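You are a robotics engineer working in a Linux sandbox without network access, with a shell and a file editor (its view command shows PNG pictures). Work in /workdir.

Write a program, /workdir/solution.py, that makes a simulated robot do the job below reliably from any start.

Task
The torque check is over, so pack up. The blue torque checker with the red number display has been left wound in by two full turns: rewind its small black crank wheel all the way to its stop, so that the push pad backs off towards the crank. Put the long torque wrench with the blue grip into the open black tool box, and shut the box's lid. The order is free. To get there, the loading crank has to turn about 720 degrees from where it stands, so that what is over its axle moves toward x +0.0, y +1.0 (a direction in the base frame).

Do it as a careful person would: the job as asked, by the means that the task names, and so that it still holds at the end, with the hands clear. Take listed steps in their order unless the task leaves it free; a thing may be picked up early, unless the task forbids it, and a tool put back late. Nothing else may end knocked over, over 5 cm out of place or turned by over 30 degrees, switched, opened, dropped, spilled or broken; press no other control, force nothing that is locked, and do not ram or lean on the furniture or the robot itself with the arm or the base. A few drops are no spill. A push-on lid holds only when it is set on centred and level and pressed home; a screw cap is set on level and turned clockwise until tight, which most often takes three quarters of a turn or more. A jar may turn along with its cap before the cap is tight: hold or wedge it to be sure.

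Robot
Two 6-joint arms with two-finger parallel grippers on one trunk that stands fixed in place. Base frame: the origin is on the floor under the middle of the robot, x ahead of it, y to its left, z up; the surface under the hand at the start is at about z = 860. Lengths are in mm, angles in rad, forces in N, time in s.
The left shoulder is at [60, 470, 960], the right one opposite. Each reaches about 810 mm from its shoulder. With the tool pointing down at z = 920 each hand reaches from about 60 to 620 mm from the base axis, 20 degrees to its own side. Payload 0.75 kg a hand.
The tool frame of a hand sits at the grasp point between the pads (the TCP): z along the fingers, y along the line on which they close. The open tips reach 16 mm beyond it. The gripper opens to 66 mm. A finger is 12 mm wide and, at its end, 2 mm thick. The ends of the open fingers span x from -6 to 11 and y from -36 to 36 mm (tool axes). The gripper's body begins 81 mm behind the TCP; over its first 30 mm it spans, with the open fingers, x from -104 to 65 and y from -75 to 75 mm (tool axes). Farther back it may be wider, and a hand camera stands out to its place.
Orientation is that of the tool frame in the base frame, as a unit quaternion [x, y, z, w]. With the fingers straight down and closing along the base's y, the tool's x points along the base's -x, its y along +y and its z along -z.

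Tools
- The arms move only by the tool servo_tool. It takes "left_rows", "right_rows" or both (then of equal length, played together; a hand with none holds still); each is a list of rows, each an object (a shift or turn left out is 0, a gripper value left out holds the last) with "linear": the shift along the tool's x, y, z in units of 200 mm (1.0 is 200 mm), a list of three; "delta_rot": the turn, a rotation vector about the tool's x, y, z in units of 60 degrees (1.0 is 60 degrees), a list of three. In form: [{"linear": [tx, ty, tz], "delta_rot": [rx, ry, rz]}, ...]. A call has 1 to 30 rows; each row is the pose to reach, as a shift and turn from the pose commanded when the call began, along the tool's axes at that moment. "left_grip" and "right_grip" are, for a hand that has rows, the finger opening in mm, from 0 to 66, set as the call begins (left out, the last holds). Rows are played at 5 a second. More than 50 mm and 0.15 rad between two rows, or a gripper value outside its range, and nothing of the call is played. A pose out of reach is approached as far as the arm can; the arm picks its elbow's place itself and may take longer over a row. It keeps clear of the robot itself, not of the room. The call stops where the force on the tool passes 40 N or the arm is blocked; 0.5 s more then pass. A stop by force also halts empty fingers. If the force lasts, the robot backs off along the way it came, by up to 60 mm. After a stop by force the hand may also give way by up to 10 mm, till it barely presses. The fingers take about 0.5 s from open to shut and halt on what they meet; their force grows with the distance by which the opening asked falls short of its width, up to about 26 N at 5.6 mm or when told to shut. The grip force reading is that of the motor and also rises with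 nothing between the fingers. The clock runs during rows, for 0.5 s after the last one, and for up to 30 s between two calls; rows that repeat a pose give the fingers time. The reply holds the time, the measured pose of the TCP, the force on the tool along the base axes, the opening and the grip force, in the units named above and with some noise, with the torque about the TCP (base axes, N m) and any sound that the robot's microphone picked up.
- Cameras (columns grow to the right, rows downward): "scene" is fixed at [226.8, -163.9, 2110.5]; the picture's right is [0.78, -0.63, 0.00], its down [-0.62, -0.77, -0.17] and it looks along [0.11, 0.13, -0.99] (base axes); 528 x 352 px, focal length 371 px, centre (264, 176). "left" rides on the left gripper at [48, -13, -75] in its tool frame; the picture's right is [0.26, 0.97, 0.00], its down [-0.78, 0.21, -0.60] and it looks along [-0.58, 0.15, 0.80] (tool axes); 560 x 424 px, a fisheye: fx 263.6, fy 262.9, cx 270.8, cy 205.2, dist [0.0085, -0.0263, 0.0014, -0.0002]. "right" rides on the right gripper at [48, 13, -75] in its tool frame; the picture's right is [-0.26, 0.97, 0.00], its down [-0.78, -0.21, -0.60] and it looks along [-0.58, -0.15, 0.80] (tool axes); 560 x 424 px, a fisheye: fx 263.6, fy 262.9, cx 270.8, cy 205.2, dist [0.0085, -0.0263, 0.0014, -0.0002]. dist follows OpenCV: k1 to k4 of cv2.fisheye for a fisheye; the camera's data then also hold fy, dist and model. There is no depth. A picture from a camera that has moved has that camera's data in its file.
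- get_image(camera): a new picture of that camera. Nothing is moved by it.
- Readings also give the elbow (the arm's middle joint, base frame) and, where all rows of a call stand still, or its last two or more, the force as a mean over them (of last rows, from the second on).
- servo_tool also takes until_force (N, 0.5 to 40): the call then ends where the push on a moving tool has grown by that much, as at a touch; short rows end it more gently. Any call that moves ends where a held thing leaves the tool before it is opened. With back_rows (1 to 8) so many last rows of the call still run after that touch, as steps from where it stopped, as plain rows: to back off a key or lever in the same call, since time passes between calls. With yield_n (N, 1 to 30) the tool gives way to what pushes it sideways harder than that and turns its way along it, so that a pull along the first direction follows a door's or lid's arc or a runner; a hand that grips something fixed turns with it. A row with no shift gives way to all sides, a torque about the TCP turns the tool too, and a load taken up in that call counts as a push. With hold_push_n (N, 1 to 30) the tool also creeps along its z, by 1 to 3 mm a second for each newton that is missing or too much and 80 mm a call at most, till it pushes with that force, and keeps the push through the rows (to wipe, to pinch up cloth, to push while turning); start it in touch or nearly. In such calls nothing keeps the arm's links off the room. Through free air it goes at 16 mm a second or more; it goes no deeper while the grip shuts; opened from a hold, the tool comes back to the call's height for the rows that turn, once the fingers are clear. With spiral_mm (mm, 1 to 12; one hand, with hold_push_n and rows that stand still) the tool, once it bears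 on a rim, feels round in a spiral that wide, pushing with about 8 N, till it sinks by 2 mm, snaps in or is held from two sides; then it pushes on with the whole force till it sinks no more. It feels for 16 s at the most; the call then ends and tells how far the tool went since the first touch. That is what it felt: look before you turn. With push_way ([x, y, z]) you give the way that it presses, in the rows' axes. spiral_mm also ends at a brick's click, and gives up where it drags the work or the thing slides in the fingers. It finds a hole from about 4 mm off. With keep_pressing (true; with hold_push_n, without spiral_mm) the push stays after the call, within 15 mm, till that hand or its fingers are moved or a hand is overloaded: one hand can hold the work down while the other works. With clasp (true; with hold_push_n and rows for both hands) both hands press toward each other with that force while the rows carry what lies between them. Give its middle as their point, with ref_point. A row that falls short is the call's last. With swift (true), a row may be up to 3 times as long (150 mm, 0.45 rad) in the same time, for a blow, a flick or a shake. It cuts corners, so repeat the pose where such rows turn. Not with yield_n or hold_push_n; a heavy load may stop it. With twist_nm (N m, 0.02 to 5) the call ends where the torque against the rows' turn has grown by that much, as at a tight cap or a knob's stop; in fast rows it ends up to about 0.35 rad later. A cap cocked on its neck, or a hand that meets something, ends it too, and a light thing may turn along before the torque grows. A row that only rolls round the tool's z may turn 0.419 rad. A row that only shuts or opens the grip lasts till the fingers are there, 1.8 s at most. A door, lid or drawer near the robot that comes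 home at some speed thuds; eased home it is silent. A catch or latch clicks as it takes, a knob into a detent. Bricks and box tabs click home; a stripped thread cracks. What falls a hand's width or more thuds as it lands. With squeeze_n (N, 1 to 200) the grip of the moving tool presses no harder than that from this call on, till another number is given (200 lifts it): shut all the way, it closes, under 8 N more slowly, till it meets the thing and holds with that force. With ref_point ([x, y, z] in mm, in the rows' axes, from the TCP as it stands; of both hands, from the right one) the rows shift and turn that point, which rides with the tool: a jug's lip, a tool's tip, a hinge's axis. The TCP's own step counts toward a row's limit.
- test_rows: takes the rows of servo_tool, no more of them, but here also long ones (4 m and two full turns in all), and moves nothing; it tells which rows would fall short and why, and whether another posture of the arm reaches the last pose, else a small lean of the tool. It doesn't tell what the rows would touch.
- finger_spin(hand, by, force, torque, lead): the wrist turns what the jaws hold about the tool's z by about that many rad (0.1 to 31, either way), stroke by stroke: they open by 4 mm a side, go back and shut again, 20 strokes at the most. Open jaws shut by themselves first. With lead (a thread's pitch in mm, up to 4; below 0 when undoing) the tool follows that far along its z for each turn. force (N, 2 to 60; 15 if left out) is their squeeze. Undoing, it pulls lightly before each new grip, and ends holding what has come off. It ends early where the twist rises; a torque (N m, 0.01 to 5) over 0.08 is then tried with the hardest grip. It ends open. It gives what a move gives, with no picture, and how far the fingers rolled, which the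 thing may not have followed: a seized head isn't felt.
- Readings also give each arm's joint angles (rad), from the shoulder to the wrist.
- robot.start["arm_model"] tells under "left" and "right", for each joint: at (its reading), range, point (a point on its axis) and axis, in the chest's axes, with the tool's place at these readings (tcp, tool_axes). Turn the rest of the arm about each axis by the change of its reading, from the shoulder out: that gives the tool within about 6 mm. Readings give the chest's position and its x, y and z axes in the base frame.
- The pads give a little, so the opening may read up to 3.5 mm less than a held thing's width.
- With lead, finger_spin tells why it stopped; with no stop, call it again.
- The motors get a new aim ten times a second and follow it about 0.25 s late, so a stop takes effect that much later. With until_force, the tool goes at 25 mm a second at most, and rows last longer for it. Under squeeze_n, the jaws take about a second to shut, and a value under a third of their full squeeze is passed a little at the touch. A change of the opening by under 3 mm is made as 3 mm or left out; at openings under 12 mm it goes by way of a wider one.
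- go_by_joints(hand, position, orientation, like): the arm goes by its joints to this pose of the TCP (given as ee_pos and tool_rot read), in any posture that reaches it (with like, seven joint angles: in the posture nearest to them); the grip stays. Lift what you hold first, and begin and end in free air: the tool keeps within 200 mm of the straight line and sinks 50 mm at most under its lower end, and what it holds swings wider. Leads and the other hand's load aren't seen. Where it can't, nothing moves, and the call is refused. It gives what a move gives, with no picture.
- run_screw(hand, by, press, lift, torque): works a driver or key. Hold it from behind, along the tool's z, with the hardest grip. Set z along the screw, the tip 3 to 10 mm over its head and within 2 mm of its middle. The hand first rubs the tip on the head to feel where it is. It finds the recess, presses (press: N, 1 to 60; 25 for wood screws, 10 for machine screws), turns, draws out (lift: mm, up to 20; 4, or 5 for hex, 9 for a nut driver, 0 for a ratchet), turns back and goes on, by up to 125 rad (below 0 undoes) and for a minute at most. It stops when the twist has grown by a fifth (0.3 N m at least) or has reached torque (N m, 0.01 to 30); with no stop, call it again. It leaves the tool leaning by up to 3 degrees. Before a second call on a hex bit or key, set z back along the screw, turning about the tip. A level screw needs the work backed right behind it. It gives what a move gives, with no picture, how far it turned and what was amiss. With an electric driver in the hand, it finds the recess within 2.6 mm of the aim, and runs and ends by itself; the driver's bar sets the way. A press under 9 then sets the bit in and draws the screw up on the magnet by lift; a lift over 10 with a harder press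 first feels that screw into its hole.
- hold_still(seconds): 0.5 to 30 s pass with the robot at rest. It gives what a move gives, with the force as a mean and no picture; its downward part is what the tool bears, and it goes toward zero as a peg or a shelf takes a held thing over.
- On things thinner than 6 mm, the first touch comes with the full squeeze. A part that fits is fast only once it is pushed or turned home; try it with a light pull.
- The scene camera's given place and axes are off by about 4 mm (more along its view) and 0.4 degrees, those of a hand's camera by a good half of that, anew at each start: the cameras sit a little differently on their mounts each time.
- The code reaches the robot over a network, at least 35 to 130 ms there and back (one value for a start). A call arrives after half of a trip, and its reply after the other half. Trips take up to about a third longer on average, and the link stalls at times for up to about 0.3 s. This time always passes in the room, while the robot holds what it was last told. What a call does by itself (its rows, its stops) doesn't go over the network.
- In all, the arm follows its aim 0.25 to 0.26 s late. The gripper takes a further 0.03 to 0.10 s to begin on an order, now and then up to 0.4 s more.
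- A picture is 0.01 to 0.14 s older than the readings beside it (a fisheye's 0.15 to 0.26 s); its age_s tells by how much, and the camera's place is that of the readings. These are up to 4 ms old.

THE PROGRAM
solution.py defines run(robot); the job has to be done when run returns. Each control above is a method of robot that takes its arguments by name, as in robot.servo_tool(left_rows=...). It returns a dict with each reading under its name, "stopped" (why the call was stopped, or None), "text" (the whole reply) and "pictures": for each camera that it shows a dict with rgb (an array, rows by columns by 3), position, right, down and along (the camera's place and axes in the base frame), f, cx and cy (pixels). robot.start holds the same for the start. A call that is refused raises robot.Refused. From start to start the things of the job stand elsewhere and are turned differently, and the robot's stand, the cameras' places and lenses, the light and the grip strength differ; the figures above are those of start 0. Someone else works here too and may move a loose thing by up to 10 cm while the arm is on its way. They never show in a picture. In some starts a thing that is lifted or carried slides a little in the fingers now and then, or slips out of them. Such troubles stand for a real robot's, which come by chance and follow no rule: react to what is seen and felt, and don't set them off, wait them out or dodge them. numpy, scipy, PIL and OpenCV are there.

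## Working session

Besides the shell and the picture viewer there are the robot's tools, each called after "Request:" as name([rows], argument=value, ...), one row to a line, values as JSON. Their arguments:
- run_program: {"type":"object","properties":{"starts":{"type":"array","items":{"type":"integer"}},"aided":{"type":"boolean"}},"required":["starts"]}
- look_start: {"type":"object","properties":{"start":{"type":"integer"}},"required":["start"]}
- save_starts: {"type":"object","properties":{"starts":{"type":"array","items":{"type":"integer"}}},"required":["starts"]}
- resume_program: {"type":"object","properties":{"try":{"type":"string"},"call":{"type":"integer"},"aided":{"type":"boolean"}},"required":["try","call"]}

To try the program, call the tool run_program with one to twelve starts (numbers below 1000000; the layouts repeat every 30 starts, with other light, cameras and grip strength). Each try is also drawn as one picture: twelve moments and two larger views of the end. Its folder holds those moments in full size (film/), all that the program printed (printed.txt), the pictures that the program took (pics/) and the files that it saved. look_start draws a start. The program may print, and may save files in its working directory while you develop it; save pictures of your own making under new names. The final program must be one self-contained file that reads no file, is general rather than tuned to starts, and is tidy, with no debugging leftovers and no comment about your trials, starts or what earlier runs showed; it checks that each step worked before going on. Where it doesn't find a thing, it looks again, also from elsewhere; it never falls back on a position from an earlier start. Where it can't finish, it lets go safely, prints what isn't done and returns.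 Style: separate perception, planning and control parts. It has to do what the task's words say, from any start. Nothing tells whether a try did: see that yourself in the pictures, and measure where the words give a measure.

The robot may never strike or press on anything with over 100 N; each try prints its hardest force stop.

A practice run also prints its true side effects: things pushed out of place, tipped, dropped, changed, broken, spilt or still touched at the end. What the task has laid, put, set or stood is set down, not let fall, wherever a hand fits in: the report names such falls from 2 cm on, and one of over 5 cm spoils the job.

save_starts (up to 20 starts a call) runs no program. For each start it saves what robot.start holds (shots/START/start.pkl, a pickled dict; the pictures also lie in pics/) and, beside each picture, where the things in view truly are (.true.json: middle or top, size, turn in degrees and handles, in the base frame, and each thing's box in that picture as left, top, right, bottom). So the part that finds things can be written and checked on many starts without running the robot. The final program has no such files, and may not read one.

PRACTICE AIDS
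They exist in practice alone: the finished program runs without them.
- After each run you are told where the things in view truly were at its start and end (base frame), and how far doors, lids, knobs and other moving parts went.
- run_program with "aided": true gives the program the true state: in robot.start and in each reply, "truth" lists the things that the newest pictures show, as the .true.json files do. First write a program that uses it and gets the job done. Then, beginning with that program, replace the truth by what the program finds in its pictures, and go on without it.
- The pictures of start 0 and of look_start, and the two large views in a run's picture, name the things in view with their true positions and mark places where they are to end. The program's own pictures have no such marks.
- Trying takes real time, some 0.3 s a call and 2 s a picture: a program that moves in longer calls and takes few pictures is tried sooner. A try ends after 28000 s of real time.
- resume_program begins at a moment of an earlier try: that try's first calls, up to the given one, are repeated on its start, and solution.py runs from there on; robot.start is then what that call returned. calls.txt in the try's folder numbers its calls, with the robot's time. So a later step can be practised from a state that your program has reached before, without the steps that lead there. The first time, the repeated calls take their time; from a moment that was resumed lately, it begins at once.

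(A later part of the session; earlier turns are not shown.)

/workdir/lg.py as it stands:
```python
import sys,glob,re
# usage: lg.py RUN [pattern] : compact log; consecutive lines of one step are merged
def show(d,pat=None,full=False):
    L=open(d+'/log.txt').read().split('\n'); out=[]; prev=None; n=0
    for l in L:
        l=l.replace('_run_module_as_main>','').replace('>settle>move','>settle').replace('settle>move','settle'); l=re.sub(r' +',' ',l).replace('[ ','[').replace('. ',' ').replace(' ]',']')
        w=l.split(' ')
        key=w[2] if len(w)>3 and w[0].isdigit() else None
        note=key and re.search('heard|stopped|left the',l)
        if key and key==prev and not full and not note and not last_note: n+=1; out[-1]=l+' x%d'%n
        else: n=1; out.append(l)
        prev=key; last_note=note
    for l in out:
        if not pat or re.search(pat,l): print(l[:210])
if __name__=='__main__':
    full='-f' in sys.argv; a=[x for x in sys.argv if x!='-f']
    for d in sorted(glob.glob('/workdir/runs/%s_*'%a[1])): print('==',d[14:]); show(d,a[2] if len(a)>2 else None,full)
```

```bash
cd /workdir; cp -r src old/src_v036; python lg.py 036 'set_down>grip|stopped' | cut -c1-200; python - <<'E'
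import lg
lg.show('runs/036_start96','^ # (find_wr|plan_pi|plan_sl|sight_ly|held)|!!|lift|pinch>grip|carry|slide|leave')
E
```

```text
== 036_start104
132 r lay_in_box>set_down>grip 4 [368.1 -83 880.7] o30.1 F [5 5 -1] e1.17 W[365, -74, 877] -94/0 p0 B[363, -80] -90 L105.0
== 036_start122
118 r lay_in_box>set_down>grip 4 [411.1 91.8 889.6] o30.1 F [-7 -9 -2] e0.83 W[403, 92, 877] 86/0 p0 B[406, 97] 85 L105.0
== 036_start131
123 r lay_in_box>set_down>grip 4 [329.2 111 885.4] o30.5 F [2 6 2] e0.87 W[330, 115, 877] -91/0 p0 B[319, 112] 89 L105.0
== 036_start37
117 r lay_in_box>set_down>grip 4 [408.6 -59.6 885] o30.3 F [2 4 -1] e1.18 W[410, -58, 877] -94/0 p0 B[395, -60] -97 L105.0
== 036_start41
107 r lay_in_box>set_down>grip 4 [324.9 106.5 884.6] o30.4 F [-5 -10 -1] e0.88 W[324, 117, 877] -91/0 p0 B[319, 112] 89 L105.0
389 l stroke>drive 3 [425.8 414.8 965.1] o0.0 F [2 0 1] e1.81 C720.0 peg[-10.7 1.6 11.8] stopped in row 3 (left hand): the force on the tool passed its limit at 43 N (the readings
== 036_start44
104 r lay_in_box>set_down>grip 4 [354.5 -80.3 884.6] o29.6 F [0 2 -4] e1.43 W[353, -72, 877] -93/0 p0 B[363, -80] -90 L105.0
== 036_start94
159 r lay_in_box>set_down>grip 4 [436.8 -3.4 886.7] o30.3 F [-6 -5 -1] e0.85 W[430, 1, 877] -89/0 p0 B[440, 9] 91 L105.0
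== 036_start96
190 r lift>move 10 [485.6 -194.9 930.1] o0.0 F [0 1 0] e1.63 W[484, -179, 873] -177/0 p0 B[404, 151] -101 L105.0 stopped in row 5 (right hand): the held thing left the tool; the commanded pose is now 
!! Trouble: the right arm was stopped: stopped in row 5 (right hand): the held thing left the tool; the commanded pose is now the measured one
278 r lift>move 10 [487.6 -187.9 995.2] o0.0 F [0 0 1] e1.52 W[485, -216, 873] 177/180 p0 B[404, 151] -101 L105.0 heard: thud stopped in row 10 (right hand): the held thing left the tool; the commande
!! Trouble: the right arm was stopped: stopped in row 10 (right hand): the held thing left the tool; the commanded pose is now the measured one
433 r lay_in_box>set_down>grip 4 [404.7 129.6 886.6] o30.4 F [-6 -8 -1] e0.64 W[403, 145, 877] -100/180 p0 B[404, 151] -101 L105.0
 # find_wrench [479 -181.5 873] -175.6 w82 q0.60 w48 q0.22 
 # plan_pick 7 right z[-0.64 0 -0.77] x[0.8 -0 -0.6]
 # find_wrench [478.1 -184.1 873] -174.6 w65 q0.45 w14 q0.12 
 # find_wrench None w63 q0.34 w44 q0.20 
!! Trouble: the wrench is not where it was
 # find_wrench [479.5 -182.4 873] -174.8 w82 q0.58 w48 q0.20 
 # plan_pick 7 right z[-0.64 0 -0.77] x[0.8 -0 -0.6]
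 # find_wrench [478.4 -183.9 873] -174.5 w64 q0.47 w50 q0.21 
 # find_wrench [479.3 -183.7 873] -174.6 w63 q0.37 w37 q0.13 
 # sight_lying_wrench [481 -199.5 873] -179.7 w48 q0.47 [6.7 17.23 0 -0.09 -0.07]
59 r come_down>pinch>grip 4 [477.9 -198 876.6] o27.2 F [1 -1 -1] e1.70 W[480, -184, 873] -176/0 p0 B[404, 151] -101 L105.0
63 r come_down>pinch>grip 4 [479.3 -197.3 875.9] o15.4 F [0 2 -1] e1.70 W[480, -182, 873] -177/0 p0 B[404, 151] -101 L105.0
68 r regrip>pinch>grip 4 [451.6 -198.5 878.8] o26.6 F [10 10 -7] e1.78 W[480, -182, 873] -177/0 p0 B[404, 151] -101 L105.0
72 r regrip>pinch>grip 4 [453.4 -197.4 876.8] o15.4 F [-2 -3 0] e1.78 W[481, -180, 873] -177/0 p0 B[404, 151] -101 L105.0
76 r regrip>pinch>grip 4 [440.7 -197.9 879] o26.6 F [8 6 -7] e1.81 W[481, -180, 873] -177/0 p0 B[404, 151] -101 L105.0
81 r regrip>pinch>grip 4 [441.6 -196.7 876.5] o22.1 F [0 2 -1] e1.81 W[481, -179, 873] -177/0 p0 B[404, 151] -101 L105.0
85 r regrip>pinch>grip 4 [451.7 -195.7 883.5] o27.2 F [-5 -6 2] e1.78 W[481, -179, 873] -177/0 p0 B[404, 151] -101 L105.0
90 r regrip>pinch>grip 4 [453.6 -195.8 876.5] o15.7 F [1 2 0] e1.79 W[481, -179, 873] -177/0 p0 B[404, 151] -101 L105.0
94 r regrip>pinch>grip 4 [445.6 -198.8 879] o26.6 F [8 8 -7] e1.79 W[481, -179, 873] -177/0 p0 B[404, 151] -101 L105.0
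99 r regrip>pinch>grip 4 [446 -198.7 876.7] o19.5 F [1 1 -1] e1.80 W[481, -181, 873] -176/0 p0 B[404, 151] -101 L105.0
101 r take>leave>grip 4 [446.1 -198.8 876.9] o40.3 F [1 1 -3] e1.80 W[481, -181, 873] -176/0 p0 B[404, 151] -101 L105.0
102 r take>leave>move 5 [448 -197.5 937.7] o40.3 F [0 1 -8] e1.73 W[481, -181, 873] -176/0 p0 B[404, 151] -101 L105.0
!! Trouble: the wrench's shaft is not in the fingers
 # find_wrench [481.9 -180.7 873] -174.5 w82 q0.54 w38 q0.17 
 # plan_pick 7 right z[-0.64 0 -0.77] x[0.8 -0 -0.6]
 # find_wrench [478.5 -176.7 873] -176.7 w68 q0.47 w50 q0.21 
 # find_wrench None w65 q0.34 w56 q0.23 
 # sight_lying_wrench [483.6 -198.9 873] 179.5 w59 q0.37 [-21.46 18.2 0 -0.11 -0.13]
140 r come_down>pinch>grip 4 [479.7 -197.4 876.4] o27.5 F [-5 -4 -2] e1.68 W[481, -181, 873] -176/0 p0 B[404, 151] -101 L105.0
144 r come_down>pinch>grip 4 [480.4 -196.6 875.9] o15.4 F [2 3 0] e1.69 W[481, -181, 873] -176/0 p0 B[404, 151] -101 L105.0
149 r regrip>pinch>grip 4 [451.3 -197.4 878.4] o26.6 F [9 9 -6] e1.77 W[481, -181, 873] -176/0 p0 B[404, 151] -101 L105.0
154 r regrip>pinch>grip 4 [453.1 -196 877.3] o15.4 F [2 5 0] e1.78 W[482, -179, 874] -177/1 p0 B[404, 151] -101 L105.0
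158 r regrip>pinch>grip 4 [439.8 -196.8 877.5] o26.6 F [8 8 -7] e1.80 W[482, -179, 873] -177/0 p0 B[404, 151] -101 L105.0
162 r regrip>pinch>grip 4 [440.9 -196.2 876.9] o22.4 F [-4 -2 1] e1.80 W[482, -179, 873] -177/0 p0 B[404, 151] -101 L105.0
166 r regrip>pinch>grip 4 [450.1 -194.9 879.3] o27.5 F [-8 -6 2] e1.77 W[482, -179, 873] -177/0 p0 B[404, 151] -101 L105.0
171 r regrip>pinch>grip 4 [452.7 -194.3 877] o15.4 F [-1 1 0] e1.77 W[482, -177, 873] -177/0 p0 B[404, 151] -101 L105.0
174 r regrip>pinch>grip 4 [446.8 -196.3 877.2] o26.6 F [8 8 -8] e1.78 W[482, -177, 873] -177/0 p0 B[404, 151] -101 L105.0
178 r regrip>pinch>grip 4 [449.6 -195.3 878.3] o15.7 F [0 -1 0] e1.77 W[482, -178, 873] -177/0 p0 B[404, 151] -101 L105.0
183 r regrip>pinch>grip 4 [478.3 -194.5 880.8] o26.6 F [-3 -2 3] e1.69 W[482, -178, 873] -177/0 p0 B[404, 151] -101 L105.0
188 r regrip>pinch>grip 4 [482.5 -196.2 876.2] o15.4 F [-3 -1 0] e1.69 W[482, -180, 873] -177/0 p0 B[404, 151] -101 L105.0
190 r lift>move 10 [485.6 -194.9 930.1] o0.0 F [0 1 0] e1.63 W[484, -179, 873] -177/0 p0 B[404, 151] -101 L105.0 stopped in row 5 (right hand): the held thing left the tool; the commanded pose is now the
!! Trouble: the right arm was stopped: stopped in row 5 (right hand): the held thing left the tool; the commanded pose is now the measured one
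 # find_wrench [482.3 -178.2 873] -175.7 w82 q0.57 w62 q0.24 
 # plan_pick 7 right z[-0.64 0 -0.77] x[0.8 -0 -0.6]
 # find_wrench [479.4 -180 873] -175.5 w64 q0.45 w18 q0.15 
 # find_wrench None w64 q0.34 w50 q0.21 
 # sight_lying_wrench [483.5 -195 873] 179.8 w48 q0.46 [5.29 16.91 0 -0.08 -0.07]
228 r come_down>pinch>grip 4 [479.7 -195.1 875.8] o26.6 F [-3 -2 -1] e1.68 W[484, -179, 873] -177/0 p0 B[404, 151] -101 L105.0
232 r come_down>pinch>grip 4 [481.8 -193.8 875.9] o15.4 F [-2 -2 2] e1.68 W[484, -178, 873] -177/0 p0 B[404, 151] -101 L105.0
236 r regrip>pinch>grip 4 [453.4 -194 880.7] o26.6 F [9 8 -7] e1.77 W[484, -178, 873] -177/0 p0 B[404, 151] -101 L105.0
241 r regrip>pinch>grip 4 [454.2 -193.4 877.2] o15.7 F [0 0 0] e1.77 W[484, -176, 873] -177/0 p0 B[404, 151] -101 L105.0
246 r regrip>pinch>grip 4 [441.7 -194 878.4] o26.6 F [8 7 -6] e1.80 W[484, -176, 873] -177/0 p0 B[404, 151] -101 L105.0
249 r regrip>pinch>grip 4 [443.8 -192.8 877.2] o22.4 F [-3 -4 -1] e1.80 W[485, -175, 873] -177/0 p0 B[404, 151] -101 L105.0
253 r regrip>pinch>grip 4 [452.7 -192.7 880.4] o27.2 F [-5 -4 3] e1.77 W[485, -175, 873] -177/0 p0 B[404, 151] -101 L105.0
258 r regrip>pinch>grip 4 [456.2 -191.7 877] o15.7 F [2 2 0] e1.77 W[485, -174, 873] -177/0 p0 B[404, 151] -101 L105.0
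262 r regrip>pinch>grip 4 [448.6 -193.8 878.1] o26.9 F [8 8 -8] e1.78 W[485, -174, 873] -177/0 p0 B[404, 151] -101 L105.0
266 r regrip>pinch>grip 4 [450.1 -192.4 876.9] o19.8 F [0 -2 0] e1.78 W[485, -175, 873] -177/0 p0 B[404, 151] -101 L105.0
270 r regrip>pinch>grip 4 [484.3 -191.4 880.4] o26.9 F [-9 -9 3] e1.67 W[485, -175, 873] -177/0 p0 B[404, 151] -101 L105.0
275 r regrip>pinch>grip 4 [486.9 -189.6 876.3] o15.4 F [-2 -3 0] e1.67 W[485, -174, 873] -177/0 p0 B[404, 151] -101 L105.0
278 r lift>move 10 [487.6 -187.9 995.2] o0.0 F [0 0 1] e1.52 W[485, -216, 873] 177/180 p0 B[404, 151] -101 L105.0 heard: thud stopped in row 10 (right hand): the held thing left the tool; the commanded pose is 
!! Trouble: the right arm was stopped: stopped in row 10 (right hand): the held thing left the tool; the commanded pose is now the measured one
 # find_wrench [486.9 -215.2 873] 178.2 w82 q0.54 w29 q0.13 
 # plan_pick 7 right z[-0.64 0 -0.77] x[0.8 -0 -0.6]
 # find_wrench [482.5 -215.5 873] 177.9 w67 q0.48 w52 q0.24 
 # find_wrench None w58 q0.34 w12 q0.06 
!! Trouble: the wrench is not where it was
 # find_wrench [486.8 -215.1 873] 178.1 w82 q0.54 w42 q0.20 
 # plan_pick 7 right z[-0.64 0 -0.77] x[0.8 -0 -0.6]
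 # find_wrench [482 -215.6 873] 178.0 w66 q0.48 w12 q0.05 
 # find_wrench None w61 q0.34 w41 q0.18 
 # sight_lying_wrench [486.2 -232.7 873] 173.2 w55 q0.34 [-5.52 17.52 0 -0.09 -0.1]
339 r come_down>pinch>grip 4 [483 -227.6 877.5] o27.5 F [1 2 0] e1.73 W[485, -216, 873] 177/180 p0 B[404, 151] -101 L105.0
343 r come_down>pinch>grip 4 [485 -225.8 876.5] o15.4 F [0 1 0] e1.74 W[486, -211, 873] 176/180 p0 B[404, 151] -101 L105.0
347 r regrip>pinch>grip 4 [456.9 -222.5 880.3] o26.6 F [10 9 -7] e1.82 W[486, -211, 873] 176/180 p0 B[404, 151] -101 L105.0
352 r regrip>pinch>grip 4 [457.4 -221.7 876.8] o15.7 F [-3 -1 0] e1.83 W[486, -207, 873] 178/180 p0 B[404, 151] -101 L105.0
356 r regrip>pinch>grip 4 [444.7 -221.4 879.6] o26.6 F [9 9 -6] e1.85 W[486, -207, 873] 178/180 p0 B[404, 151] -101 L105.0
361 r regrip>pinch>grip 4 [446.5 -219.5 876.8] o22.1 F [-2 1 -1] e1.86 W[486, -206, 873] 177/180 p0 B[404, 151] -101 L105.0
365 r regrip>pinch>grip 4 [454.6 -222 880] o27.2 F [-7 -5 2] e1.82 W[486, -206, 873] 177/180 p0 B[404, 151] -101 L105.0
370 r regrip>pinch>grip 4 [457.9 -222.1 877.1] o15.7 F [-4 -2 0] e1.83 W[487, -208, 873] 178/180 p0 B[404, 151] -101 L105.0
373 r regrip>pinch>grip 4 [451.2 -221.9 879.6] o26.6 F [4 2 -9] e1.83 W[487, -207, 873] 178/180 p0 B[404, 151] -101 L105.0
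378 r regrip>pinch>grip 4 [454.4 -220 879.1] o16.0 F [0 1 0] e1.83 W[486, -206, 873] 177/180 p0 B[404, 151] -101 L105.0
383 r regrip>pinch>grip 4 [481.4 -222.7 881.4] o26.9 F [-9 -8 2] e1.75 W[486, -206, 873] 178/180 p0 B[404, 151] -101 L105.0
388 r regrip>pinch>grip 4 [483.1 -221.3 876.8] o15.7 F [2 3 0] e1.76 W[487, -206, 873] 177/180 p0 B[404, 151] -101 L105.0
390 r lift>move 10 [483 -221.2 984.7] o15.7 F [2 0 -15] e1.62 W[489, -208, 984] 177/178 p1 B[404, 151] -101 L105.0
 # held_wrench_droop 0 w47 q0.15 [40.74 -1.4 -2.17 -0.17]
409 r carry_over_box>travel>travel 79 [405.5 146 1084.3] o15.4 F [-20 -25 -12] e0.50 W[401, 165, 1081] -101/161 p17 B[404, 151] -101 L105.0
 # held_wrench_slide -8.730096229387454 w50 q0.84 [-8.73 -7.64 0 0.03 0]
 # find_wrench [406.7 145.3 877] -100.1 w7 q0.50 w82 q0.76 
!! All done.
```

```bash
cd /workdir; ls; wc -l src/*.py; cat mk.sh; grep -n "19.5\|SHAFT_READS" src/*.py
```

```text
dev
lg.py
mk.sh
mont.py
old
pics
runs
shots
show_truth.py
solution.py
src
start0
v
   93 src/a_geometry.py
  112 src/b_things.py
  254 src/c_perception.py
  132 src/cc_models.py
  162 src/cd_finders.py
  200 src/d_planning.py
  192 src/e_plan_jobs.py
  158 src/g_arm.py
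  437 src/h_task.py
 1740 total
#!/bin/bash
# usage: mk.sh [experiment files...]   builds /tmp/sol.py and solution.py
cd /workdir; cat $(LC_ALL=C ls src/*.py) > /tmp/sol.py
if [ $# -gt 0 ]; then cat /tmp/sol.py dev/dbg.py "$@" > solution.py; fi
src/h_task.py:105:    SHAFT_READS, TIGHT, DROOPS = (12, 19.5), 6, rad(15)
src/h_task.py:138:        return self.SHAFT_READS[0] < arm.opening < self.SHAFT_READS[1]
src/h_task.py:190:            if arm.opening < self.SHAFT_READS[0]:
src/h_task.py:215:            if arm.opening > self.SHAFT_READS[1]:
```

```bash
cd /workdir; cat src/a_geometry.py src/b_things.py src/c_perception.py
```

```text
"""Packs up a torque checking bench: wrench into the tool box, lid shut, crank wound back.

Lengths are in mm and angles in rad, in the robot's base frame. Poses are 4x4 matrices.
"""
from contextlib import contextmanager
from dataclasses import dataclass, replace

import cv2
import numpy as np
from scipy.spatial.transform import Rotation

rad = np.radians
X, Y, Z = np.eye(3)


class Trouble(Exception):
    """A step did not work."""


# ======================================================================================
# Geometry
# ======================================================================================

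def unit(v):
    v = np.asarray(v, float)
    return v / np.maximum(np.linalg.norm(v, axis=-1, keepdims=True), 1e-9)


def wrap(angle):
    return (angle + np.pi) % (2 * np.pi) - np.pi


def frame(position=(0, 0, 0), rotation=np.eye(3)):
    """Pose(s) from position(s) and rotation matrix(es)."""
    position, rotation = np.asarray(position, float), np.asarray(rotation, float)
    pose = np.zeros(np.broadcast_shapes(position.shape[:-1], rotation.shape[:-2]) + (4, 4))
    pose[..., :3, :3], pose[..., :3, 3], pose[..., 3, 3] = rotation, position, 1
    return pose


def spin(vector):
    """Rotation matrix(es) of rotation vector(s)."""
    vector = np.asarray(vector, float)
    return Rotation.from_rotvec(vector.reshape(-1, 3)).as_matrix().reshape(vector.shape + (3,))


def turn(axis, angle):
    """Rotation matrix(es) about one axis."""
    return spin(np.multiply.outer(angle, axis))


def rotation_vector(rotation):
    return Rotation.from_matrix(rotation).as_rotvec()


def carry(pose, points):
    """Points (..., n, 3) given in the frame(s) `pose`, in the parent frame."""
    return points @ np.swapaxes(pose[..., :3, :3], -1, -2) + pose[..., None, :3, 3]


def shifted(pose, offset):
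    return frame(pose[..., :3, 3] + offset, pose[..., :3, :3])


def flat_pose(x, y, z, yaw):
    return frame(np.stack(np.broadcast_arrays(x, y, z), -1), turn(Z, yaw))


def heading(pose):
    return np.arctan2(pose[..., 1, 0], pose[..., 0, 0])


def pose_line(start, end, step, step_turn=0.08):
    """Evenly spaced poses after `start`, up to and including `end`."""
    shift = end[:3, 3] - start[:3, 3]
    swing = rotation_vector(end[:3, :3] @ start[:3, :3].T)
    count = int(max(1, np.ceil(np.linalg.norm(shift) / step), np.ceil(np.linalg.norm(swing) / step_turn)))
    part = np.arange(1, count + 1)[:, None] / count
    return frame(start[:3, 3] + part * shift, spin(part * swing) @ start[:3, :3])


def pose_way(corners, step, step_turn=0.08):
    """Closely spaced poses through the corners, from the first to the last."""
    legs = [pose_line(start, end, step, step_turn) for start, end in zip(corners, corners[1:])]
    return np.concatenate([corners[:1], *legs])


def lattice(*axes):
    """All combinations of the values on the axes, one per row."""
    return np.stack(np.meshgrid(*axes, indexing="ij"), -1).reshape(-1, len(axes))


POINTING_DOWN = np.column_stack([-X, Y, -Z])
# ======================================================================================
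# The things of the job: their shapes and where they stand
# ======================================================================================

BENCH = 860.0


def blocks(pose, *extents):
    """Solid blocks given by their (x0, x1, y0, y1, z0, z1) in a frame, as (pose, half size) pairs."""
    spans = np.array(extents, float).reshape(-1, 3, 2)
    return [(pose @ frame(span.mean(1)), (span[:, 1] - span[:, 0]) / 2) for span in spans]


@dataclass(frozen=True)
class Box:
    """The tool box. Its frame lies on the bench under its middle, y pointing at the hinge.

    The lid's frame lies on the hinge; the shut lid reaches out along -y and rises along z.
    """
    pose: np.ndarray
    lid: float

    HALF_LENGTH, HALF_WIDTH, RIM, FLOOR = 198.0, 102.0, 123.0, 4.0
    FLOOR_HALF_LENGTH, FLOOR_HALF_WIDTH = 188.5, 92.5
    HINGE = np.array([0.0, 106.0, 124.0])
    LID_FRONT, LID_TOP = -209.0, 52.0
    WIDE_OPEN, FALLS_FROM, ON_CATCH = rad([105, 70, 2.2])
    BODY_SOLIDS = 5

    @property
    def is_open(self):
        return self.lid > self.ON_CATCH

    def lid_pose(self, angle=None):
        return self.pose @ frame(self.HINGE, turn(-X, self.lid if angle is None else angle))

    def solids(self):
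        a, b, h, front, top = self.HALF_LENGTH, self.HALF_WIDTH, self.RIM, self.LID_FRONT, self.LID_TOP
        body = blocks(self.pose, (-a - 3, a + 3, -b - 5, -b + 3, 0, h), (-a - 3, a + 3, b - 3, b + 3, 0, h),
                      (-a - 3, -a + 3, -b, b, 0, h), (a - 3, a + 3, -b, b, 0, h), (-a, a, -b, b, 0, self.FLOOR))
        lid = blocks(self.lid_pose(), (-a, a, front, 0, top - 4, top), (-a, a, front - 4, front + 3, -6, top - 6),
                     (-a - 3, -a + 3, front, 0, 0, top), (a - 3, a + 3, front, 0, 0, top),
                     (-a, a, -6, 0, 0, top), (-80, 80, -122, -92, top, top + 35))
        return body + lid

    def holds(self, points):
        """Tells for each point whether it lies within the walls."""
        return (np.abs(carry(np.linalg.inv(self.pose), points)[..., :2]) < (self.HALF_LENGTH, self.HALF_WIDTH)).all(-1)


@dataclass(frozen=True)
class Wrench:
    """The torque wrench. Its frame lies in its middle, x pointing at the blue grip."""
    pose: np.ndarray

    HALF_LENGTH, RADIUS, SHAFT_RADIUS, GRIP_FROM, HEAD_TO = 166.0, 13.0, 8.0, 57.0, -138.0
    BALANCE = 3.0

    def ends(self):
        return carry(self.pose, np.outer([-1, 1], X) * self.HALF_LENGTH)

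    def solids(self):
        a, r = self.HALF_LENGTH, self.RADIUS
        return blocks(self.pose, (-a, a, -r, r, -r, r))


@dataclass(frozen=True)
class Checker:
    """The torque checker. Its frame lies on the crank's axle, x pointing along it into the checker.

    The crank's angle counts from the peg being on top, in the sense that winds the pad back.
    """
    pose: np.ndarray

    THROW, PEG_RADIUS, PEG_SPAN = 35.0, 8.0, (-68.0, -16.0)
    WHEEL_RADIUS, WHEEL_SPAN = 43.4, (-16.0, -5.3)
    PLATE = (39.0, 234.0, -116.0, 375.0, -53.0, -16.7)
    BEARING = (49.0, 77.5, -24.7, 24.7, -16.7, 13.0)
    ANVIL = (126.0, 149.4, -24.7, 24.7, -16.7, 13.0)
    DISPLAY = (175.0, 240.0, 55.0, 285.0, -25.0, 95.0)
    RAILS, RAIL_RADIUS = ((83.4, -6.0), (129.6, -6.0)), 3.1
    AXLE_HEIGHT = 55.0

    @classmethod
    def peg(cls, angle, x):
        """Point(s) on the peg's axis, in the checker's frame."""
        return np.stack(np.broadcast_arrays(x, cls.THROW * np.sin(angle), cls.THROW * np.cos(angle)), -1)

    def solids(self, with_crank=True):
        r = self.WHEEL_RADIUS
        crank = [(self.PEG_SPAN[0], 55, -r, r, -r, r)] if with_crank else []
        return blocks(self.pose, self.PLATE, (49, 160, -45, 345, -25, 25), self.DISPLAY, *crank)

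    def surroundings(self):
        """The walls and cabinets behind and beside it."""
        return blocks(self.pose, (275, 2000, -2000, 2000, -500, 2000), (-2000, 2000, 520, 2000, -500, 2000))


BENCH_SOLIDS = blocks(np.eye(4), (-2000, 2000, -2000, 2000, 0, BENCH))


def solids_of(*things):
    """The solids of those things whose place is known."""
    return [solid for thing in things if thing is not None for solid in thing.solids()]


def alike(one, other):
    """Tells whether two sightings of a thing (None where it was not seen) agree within the cameras' errors."""
    if one is None or other is None:
        return one is other
    return (np.linalg.norm(one.pose[:3, 3] - other.pose[:3, 3]) < 12
            and abs(wrap(heading(one.pose) - heading(other.pose))) < rad(6))
# ======================================================================================
# Perception: outlines of the things are fitted to the edges in the pictures
# ======================================================================================

COOL, BLUE, LIGHT = range(3)
MARK = np.dtype([("at", "f4", 3), ("along", "f4", 3), ("out", "f4", 3), ("faces", "f4", (2, 3)),
                 ("radius", "f4"), ("depth", "f4"), ("shade", "i4"), ("weight", "f4")])


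def marks(at, along, out, shade, weight=1.0, faces=0, radius=0, depth=25):
    """Places on an outline where a shade is stronger inside than outside (weaker if weight < 0).

    The outline runs `radius` beside `at`, on the side `out`, and the inside is at least `depth` wide.
    Where the normals of two `faces` are given, it is an outline only while just one of them is seen.
    """
    made = np.zeros(len(at), MARK)
    for name, value in zip(MARK.names, (at, along, out, faces, radius, depth, shade, weight)):
        made[name] = value
    return made


def edge(start, end, out, shade, count, **options):
    start, end = np.array(start, float), np.array(end, float)
    part = (np.arange(count)[:, None] + 0.5) / count
    return marks(start + part * (end - start), unit(end - start), out, shade, **options)


def rod(start, end, radius, shade, count, **options):
    side, options = np.cross(Z, np.subtract(end, start)), {"radius": radius, "depth": radius, **options}
    return np.concatenate([edge(start, end, way * side, shade, count, **options) for way in (-1, 1)])


def rod_end(middle, radius, facing, shade, count, with_face=True, **options):
    """The round edge at an end of a rod that lies along x; the shade may or may not cover the end's face."""
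    radial = turn(X, np.arange(count) * 2 * np.pi / count) @ Z
    faces = np.stack([radial, np.broadcast_to(facing * X if with_face else -Z, radial.shape)], 1)
    return marks(middle + radius * radial, np.cross(X, radial), facing * X + with_face * radial, shade,
                 faces=faces, **options)


def block_outline(extent, shade, spacing, rounding=0.0, **options):
    low, high = np.reshape(extent, (3, 2)).T + np.array([[rounding], [-rounding]])
    made = []
    for axis, first, second in lattice(range(3), (-1, 1), (-1, 1)):
        faces = np.eye(3)[[axis - 1, axis - 2]] * [[first], [second]]
        start = np.where(faces.sum(0) > 0, high, low)
        length = high[axis] - low[axis]
        made.append(edge(start, start + length * np.eye(3)[axis], faces.sum(0), shade, int(np.ceil(length / spacing)),
                         faces=faces, radius=rounding, **options))
    return np.concatenate(made)


def patch_outline(middle, half_a, half_b, shade, counts, **options):
    """The border of a flat rectangle."""
    return np.concatenate([edge(middle + way * out - along, middle + way * out + along, way * out, shade, count, **options)
                           for along, out, count in ((half_a, half_b, counts[0]), (half_b, half_a, counts[1]))
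                           for way in (-1, 1)])


def crosses(eye, points, solids, spheres):
    """Tells for each point whether a solid or a sphere lies between it and the eye."""
    rays, hit = points - eye, np.zeros(len(points), bool)
    for pose, half in solids:
        start, ray = (eye - pose[:3, 3]) @ pose[:3, :3], rays @ pose[:3, :3] + 1e-9
        near, far = np.sort([(-half - start) / ray, (half - start) / ray], axis=0)
        hit |= np.maximum(near.max(1), 0) < np.minimum(far.min(1), 1)
    offsets = spheres[:, :3] - eye
    part = np.clip(rays @ offsets.T / (rays ** 2).sum(1)[:, None], 0, 1)
    return hit | (np.linalg.norm(part[..., None] * rays[:, None] - offsets, axis=-1) < spheres[:, 3]).any(1)


def white_balanced(rgb):
    """The picture without its colour cast, which shows on the many grey things in a view of the whole scene."""
    red, _, blue = np.moveaxis(cv2.blur(rgb, (3, 3)) + 1, -1, 0)
    ratios, cast = (blue / red)[(red > 25) & (red < 240)], 0.94
    for tolerance in (0.3, 0.15):
        cast = np.median(np.append(ratios[np.abs(np.log(ratios / cast)) < tolerance], cast))
    return rgb * np.float32([cast ** 0.5, 1, cast ** -0.5])


class View:
    """A picture with its camera, and the spheres that cover the robot's own parts in front of it."""
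    FISHEYE_CIRCLE = 1.03

    def __init__(self, picture, robot_spheres):
        self.picture, self.robot_spheres = picture, robot_spheres
        self.pose = frame(picture["position"], np.column_stack([picture[k] for k in ("right", "down", "along")]))
        self.fisheye = picture.get("model") == "fisheye"
        self.reaches, self.sharpness = ((14, 9, 6, 4, 2.5), 2) if self.fisheye else ((4, 3, 2, 1.5), 1.2)
        rgb = picture["rgb"].astype(np.float32)
        rgb = rgb if self.fisheye else white_balanced(rgb)
        self.rgb = rgb = rgb * np.float32(170 / max(np.percentile(rgb.mean(2), 85), 90))
        cool = rgb[..., 2] - rgb[..., 0]
        self.shades = np.stack([cool / 22, np.clip(cool - 4, 0, 50) / 10, np.sqrt(rgb.mean(2)) / 0.9])
        self.blurred = {}

    def pixels(self, points):
        """Columns and rows of points in the camera's frame."""
        x, y, z = np.moveaxis(points, -1, 0)
        camera = self.picture
        if self.fisheye:
            off_axis = np.hypot(x, y) + 1e-6
            angle = np.arctan2(off_axis, z)
            scale = angle * np.polyval([*camera["dist"][::-1], 1], angle ** 2) / off_axis
        else:
            scale = 1 / np.maximum(z, 1)
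        return camera["cx"] + camera["f"] * scale * x, camera["cy"] + camera.get("fy", camera["f"]) * scale * y

    def shows(self, column, row):
        height, width = self.shades.shape[1:]
        inside = (column > 1) & (column < width - 2) & (row > 1) & (row < height - 2)
        if self.fisheye:
            inside &= np.hypot(column - self.picture["cx"], row - self.picture["cy"]) < self.FISHEYE_CIRCLE * self.picture["f"]
        return inside

    def sample(self, shade, column, row, blur):
        if blur not in self.blurred:
            self.blurred[blur] = np.vstack([cv2.GaussianBlur(layer, (0, 0), blur) for layer in self.shades])
        return cv2.remap(self.blurred[blur], np.float32(column), np.float32(row + shade * self.shades.shape[1]),
                         cv2.INTER_LINEAR)

    def look_up(self, layer, points):
        """A layer's values at points in the base frame; 0 outside the picture."""
        column, row = self.pixels(carry(np.linalg.inv(self.pose), points))
        shown = self.shows(column, row)
        return layer[np.int32(row * shown + 0.5), np.int32(column * shown + 0.5)] * shown

    def flanks(self, poses, outline, reach):
        """The pixels `reach` inside and outside each mark for each pose, and the weights of the marks in view."""
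        seen = np.float32(np.linalg.inv(self.pose) @ poses)
        axes = np.swapaxes(seen[:, :3, :3], 1, 2)
        rays = outline["at"] + (axes @ seen[:, :3, 3:])[:, None, :, 0]
        across = unit(np.cross(outline["along"], rays)).astype(np.float32)
        across *= np.where(np.einsum("nmi,mi->nm", across, outline["out"]) < 0, -1, 1)[..., None]
        step = np.linalg.norm(rays, axis=-1) * np.float32(reach / self.picture["f"])
        inside, outside = (np.array(self.pixels((rays + across * (outline["radius"] + offset)[..., None]) @ axes))
                           for offset in (-np.minimum(step, outline["depth"]), step))
        counts = np.einsum("nmi,mki->nmk", rays, outline["faces"]).prod(-1) <= 0
        return inside, outside, counts * self.shows(*inside) * self.shows(*outside) * np.abs(outline["weight"])

    def agreement(self, poses, outline, reach):
        """For each pose and mark: the contrast found within `reach` pixels (-1 to 1), and the mark's weight."""
        *flanks, weight = self.flanks(poses, outline, reach)
        inside, outside = (self.sample(outline["shade"], *pixels, max(0.6, reach / 2.5)) for pixels in flanks)
        contrast = (inside - outside) * np.sign(outline["weight"])
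        return contrast / (np.abs(contrast) + 1), weight

    def misses(self, poses, outline, reach):
        """For each pose, by how many pixels the marks miss the edges that lie within `reach` at the first pose."""
        inside, outside, weight = self.flanks(poses, outline, 1)
        at, normal = (inside + outside) / 2, unit((outside - inside)[:, 0].T).T
        offsets = np.arange(-reach, reach + 0.1, 0.25)
        before, after = (self.sample(outline["shade"], *(at[:, :1] + normal[:, None] * (offsets[:, None] + side)), 0.6)
                         for side in (-0.8, 0.8))
        contrast = (before - after) * np.sign(outline["weight"])
        found = offsets[contrast.argmax(0)]
        clear = (weight[0] > 0) & (contrast.max(0) > 0.4) & (np.abs(found) < reach)
        return (np.einsum("inm,im->nm", at - at[:, :1], normal) - found)[:, clear]

    def unhidden(self, pose, outline, solids):
        """The marks that neither the solids nor the robot hide."""
        eye, points = self.pose[:3, 3], carry(pose, outline["at"])
        points = points + unit(eye - points) * (14 + 1.5 * outline["radius"][:, None])
        return outline[~crosses(eye, points, solids, self.robot_spheres)]


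@dataclass(frozen=True)
class Fit:
    """Fitted values, the weight of the marks in view, and how well these agree with the picture."""
    values: np.ndarray
    weight: float
    quality: float

    @property
    def merit(self):
        return self.weight * (self.quality - 0.15)


def tally(view, poses, outlines, reach):
    """For each guess, its summed agreement and the summed weight; `poses` holds all guesses for each outline."""
    total = np.zeros((2, len(poses[0])))
    for part_poses, outline in zip(poses, outlines):
        if len(outline):
            contrast, weight = view.agreement(part_poses, outline, reach)
            total += (contrast * weight).sum(1), weight.sum(1)
    return total


def likely_guesses(view, model, guesses, spacing, count):
    """The best of many rough guesses, which lie `spacing` apart, and no two of them alike."""
    if not len(guesses):
        return []
    outlines = [outline[::2] for outline in model.outlines]
    score = np.concatenate([tally(view, model.poses(some), outlines, view.reaches[0])[0]
                            for some in np.array_split(guesses, 1 + len(guesses) // 2000)])
    best = []
    for _ in range(count):
        best.append(guesses[np.argmax(score)])
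        score[(np.abs(guesses - best[-1]) <= 2.5 * np.array(spacing)).all(1)] = -np.inf
    return best


def visible_outlines(view, model, values):
    solids = model.solids(values)
    return [view.unhidden(pose, outline, solids) for pose, outline in zip(model.poses(values), model.outlines)]


def rated(view, model, values):
    score, weight = tally(view, model.poses(values[None]), visible_outlines(view, model, values), view.sharpness)[:, 0]
    return Fit(values, weight, score / max(weight, 1))


def close_in(view, model, guess, spread, reaches):
    """Improves a guess by drawing ever closer samples around the best ones so far."""
    rng = np.random.default_rng(0)
    mean, scatter, free = guess, np.diag(spread ** 2), np.count_nonzero(spread)
    count = 250 * free
    for reach in reaches:
        outlines = visible_outlines(view, model, mean)
        for _ in range(2 + free // 2):
            samples = rng.multivariate_normal(mean, scatter, count, method="eigh")
            score = tally(view, model.poses(samples), outlines, reach)[0]
            score -= 0.15 * (((samples - guess) / np.maximum(spread, 1e-9)) ** 2).sum(1)
            best = samples[np.argsort(-score)[:5 * free]]
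            scatter = 0.3 * scatter + 0.7 * (best - mean).T @ (best - mean) / len(best)
            mean, count = best.mean(0), 40 * free
    return mean


def snap(view, model, guess, spread, start):
    """Draws the outlines on to the nearest edges by robust least squares, with the guess as a prior."""
    nudges = np.vstack([np.zeros(len(guess)), 0.01 * np.eye(len(guess))])
    change = (start - guess) / np.maximum(spread, 1e-9)
    for reach in np.repeat(view.reaches[1:], 3):
        parts = zip(model.poses(guess + (change + nudges) * spread), visible_outlines(view, model, guess + change * spread))
        miss = np.hstack([np.empty((len(nudges), 0))]
                         + [view.misses(poses, outline, reach) for poses, outline in parts if len(outline)])
        slope = (miss[1:] - miss[0]) / 0.01
        weighted = slope / (1 + (3 * miss[0] / reach) ** 2)
        change -= np.linalg.solve(weighted @ slope.T + np.eye(len(guess)), weighted @ miss[0] + change)
    return guess + change * spread


def best_fit(view, model, guesses, spread):
    """Fits the model from each guess, whose values may be off by about `spread`, and returns the best fit.

    Blur widens the reach of a fit but hides thin lines, so it is tried both with and without.
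    """
    fits, spread = [], np.array(spread, float)
    for guess in np.array(guesses, float):
        starts = np.array([close_in(view, model, guess, spread, reaches) for reaches in (view.reaches, view.reaches[-2:])])
        start = max(starts, key=lambda values: rated(view, model, values).merit)
        fits.append(rated(view, model, snap(view, model, guess, spread, start)))
    return max(fits, key=lambda fit: fit.merit, default=Fit(None, 0.0, 0.0))
```

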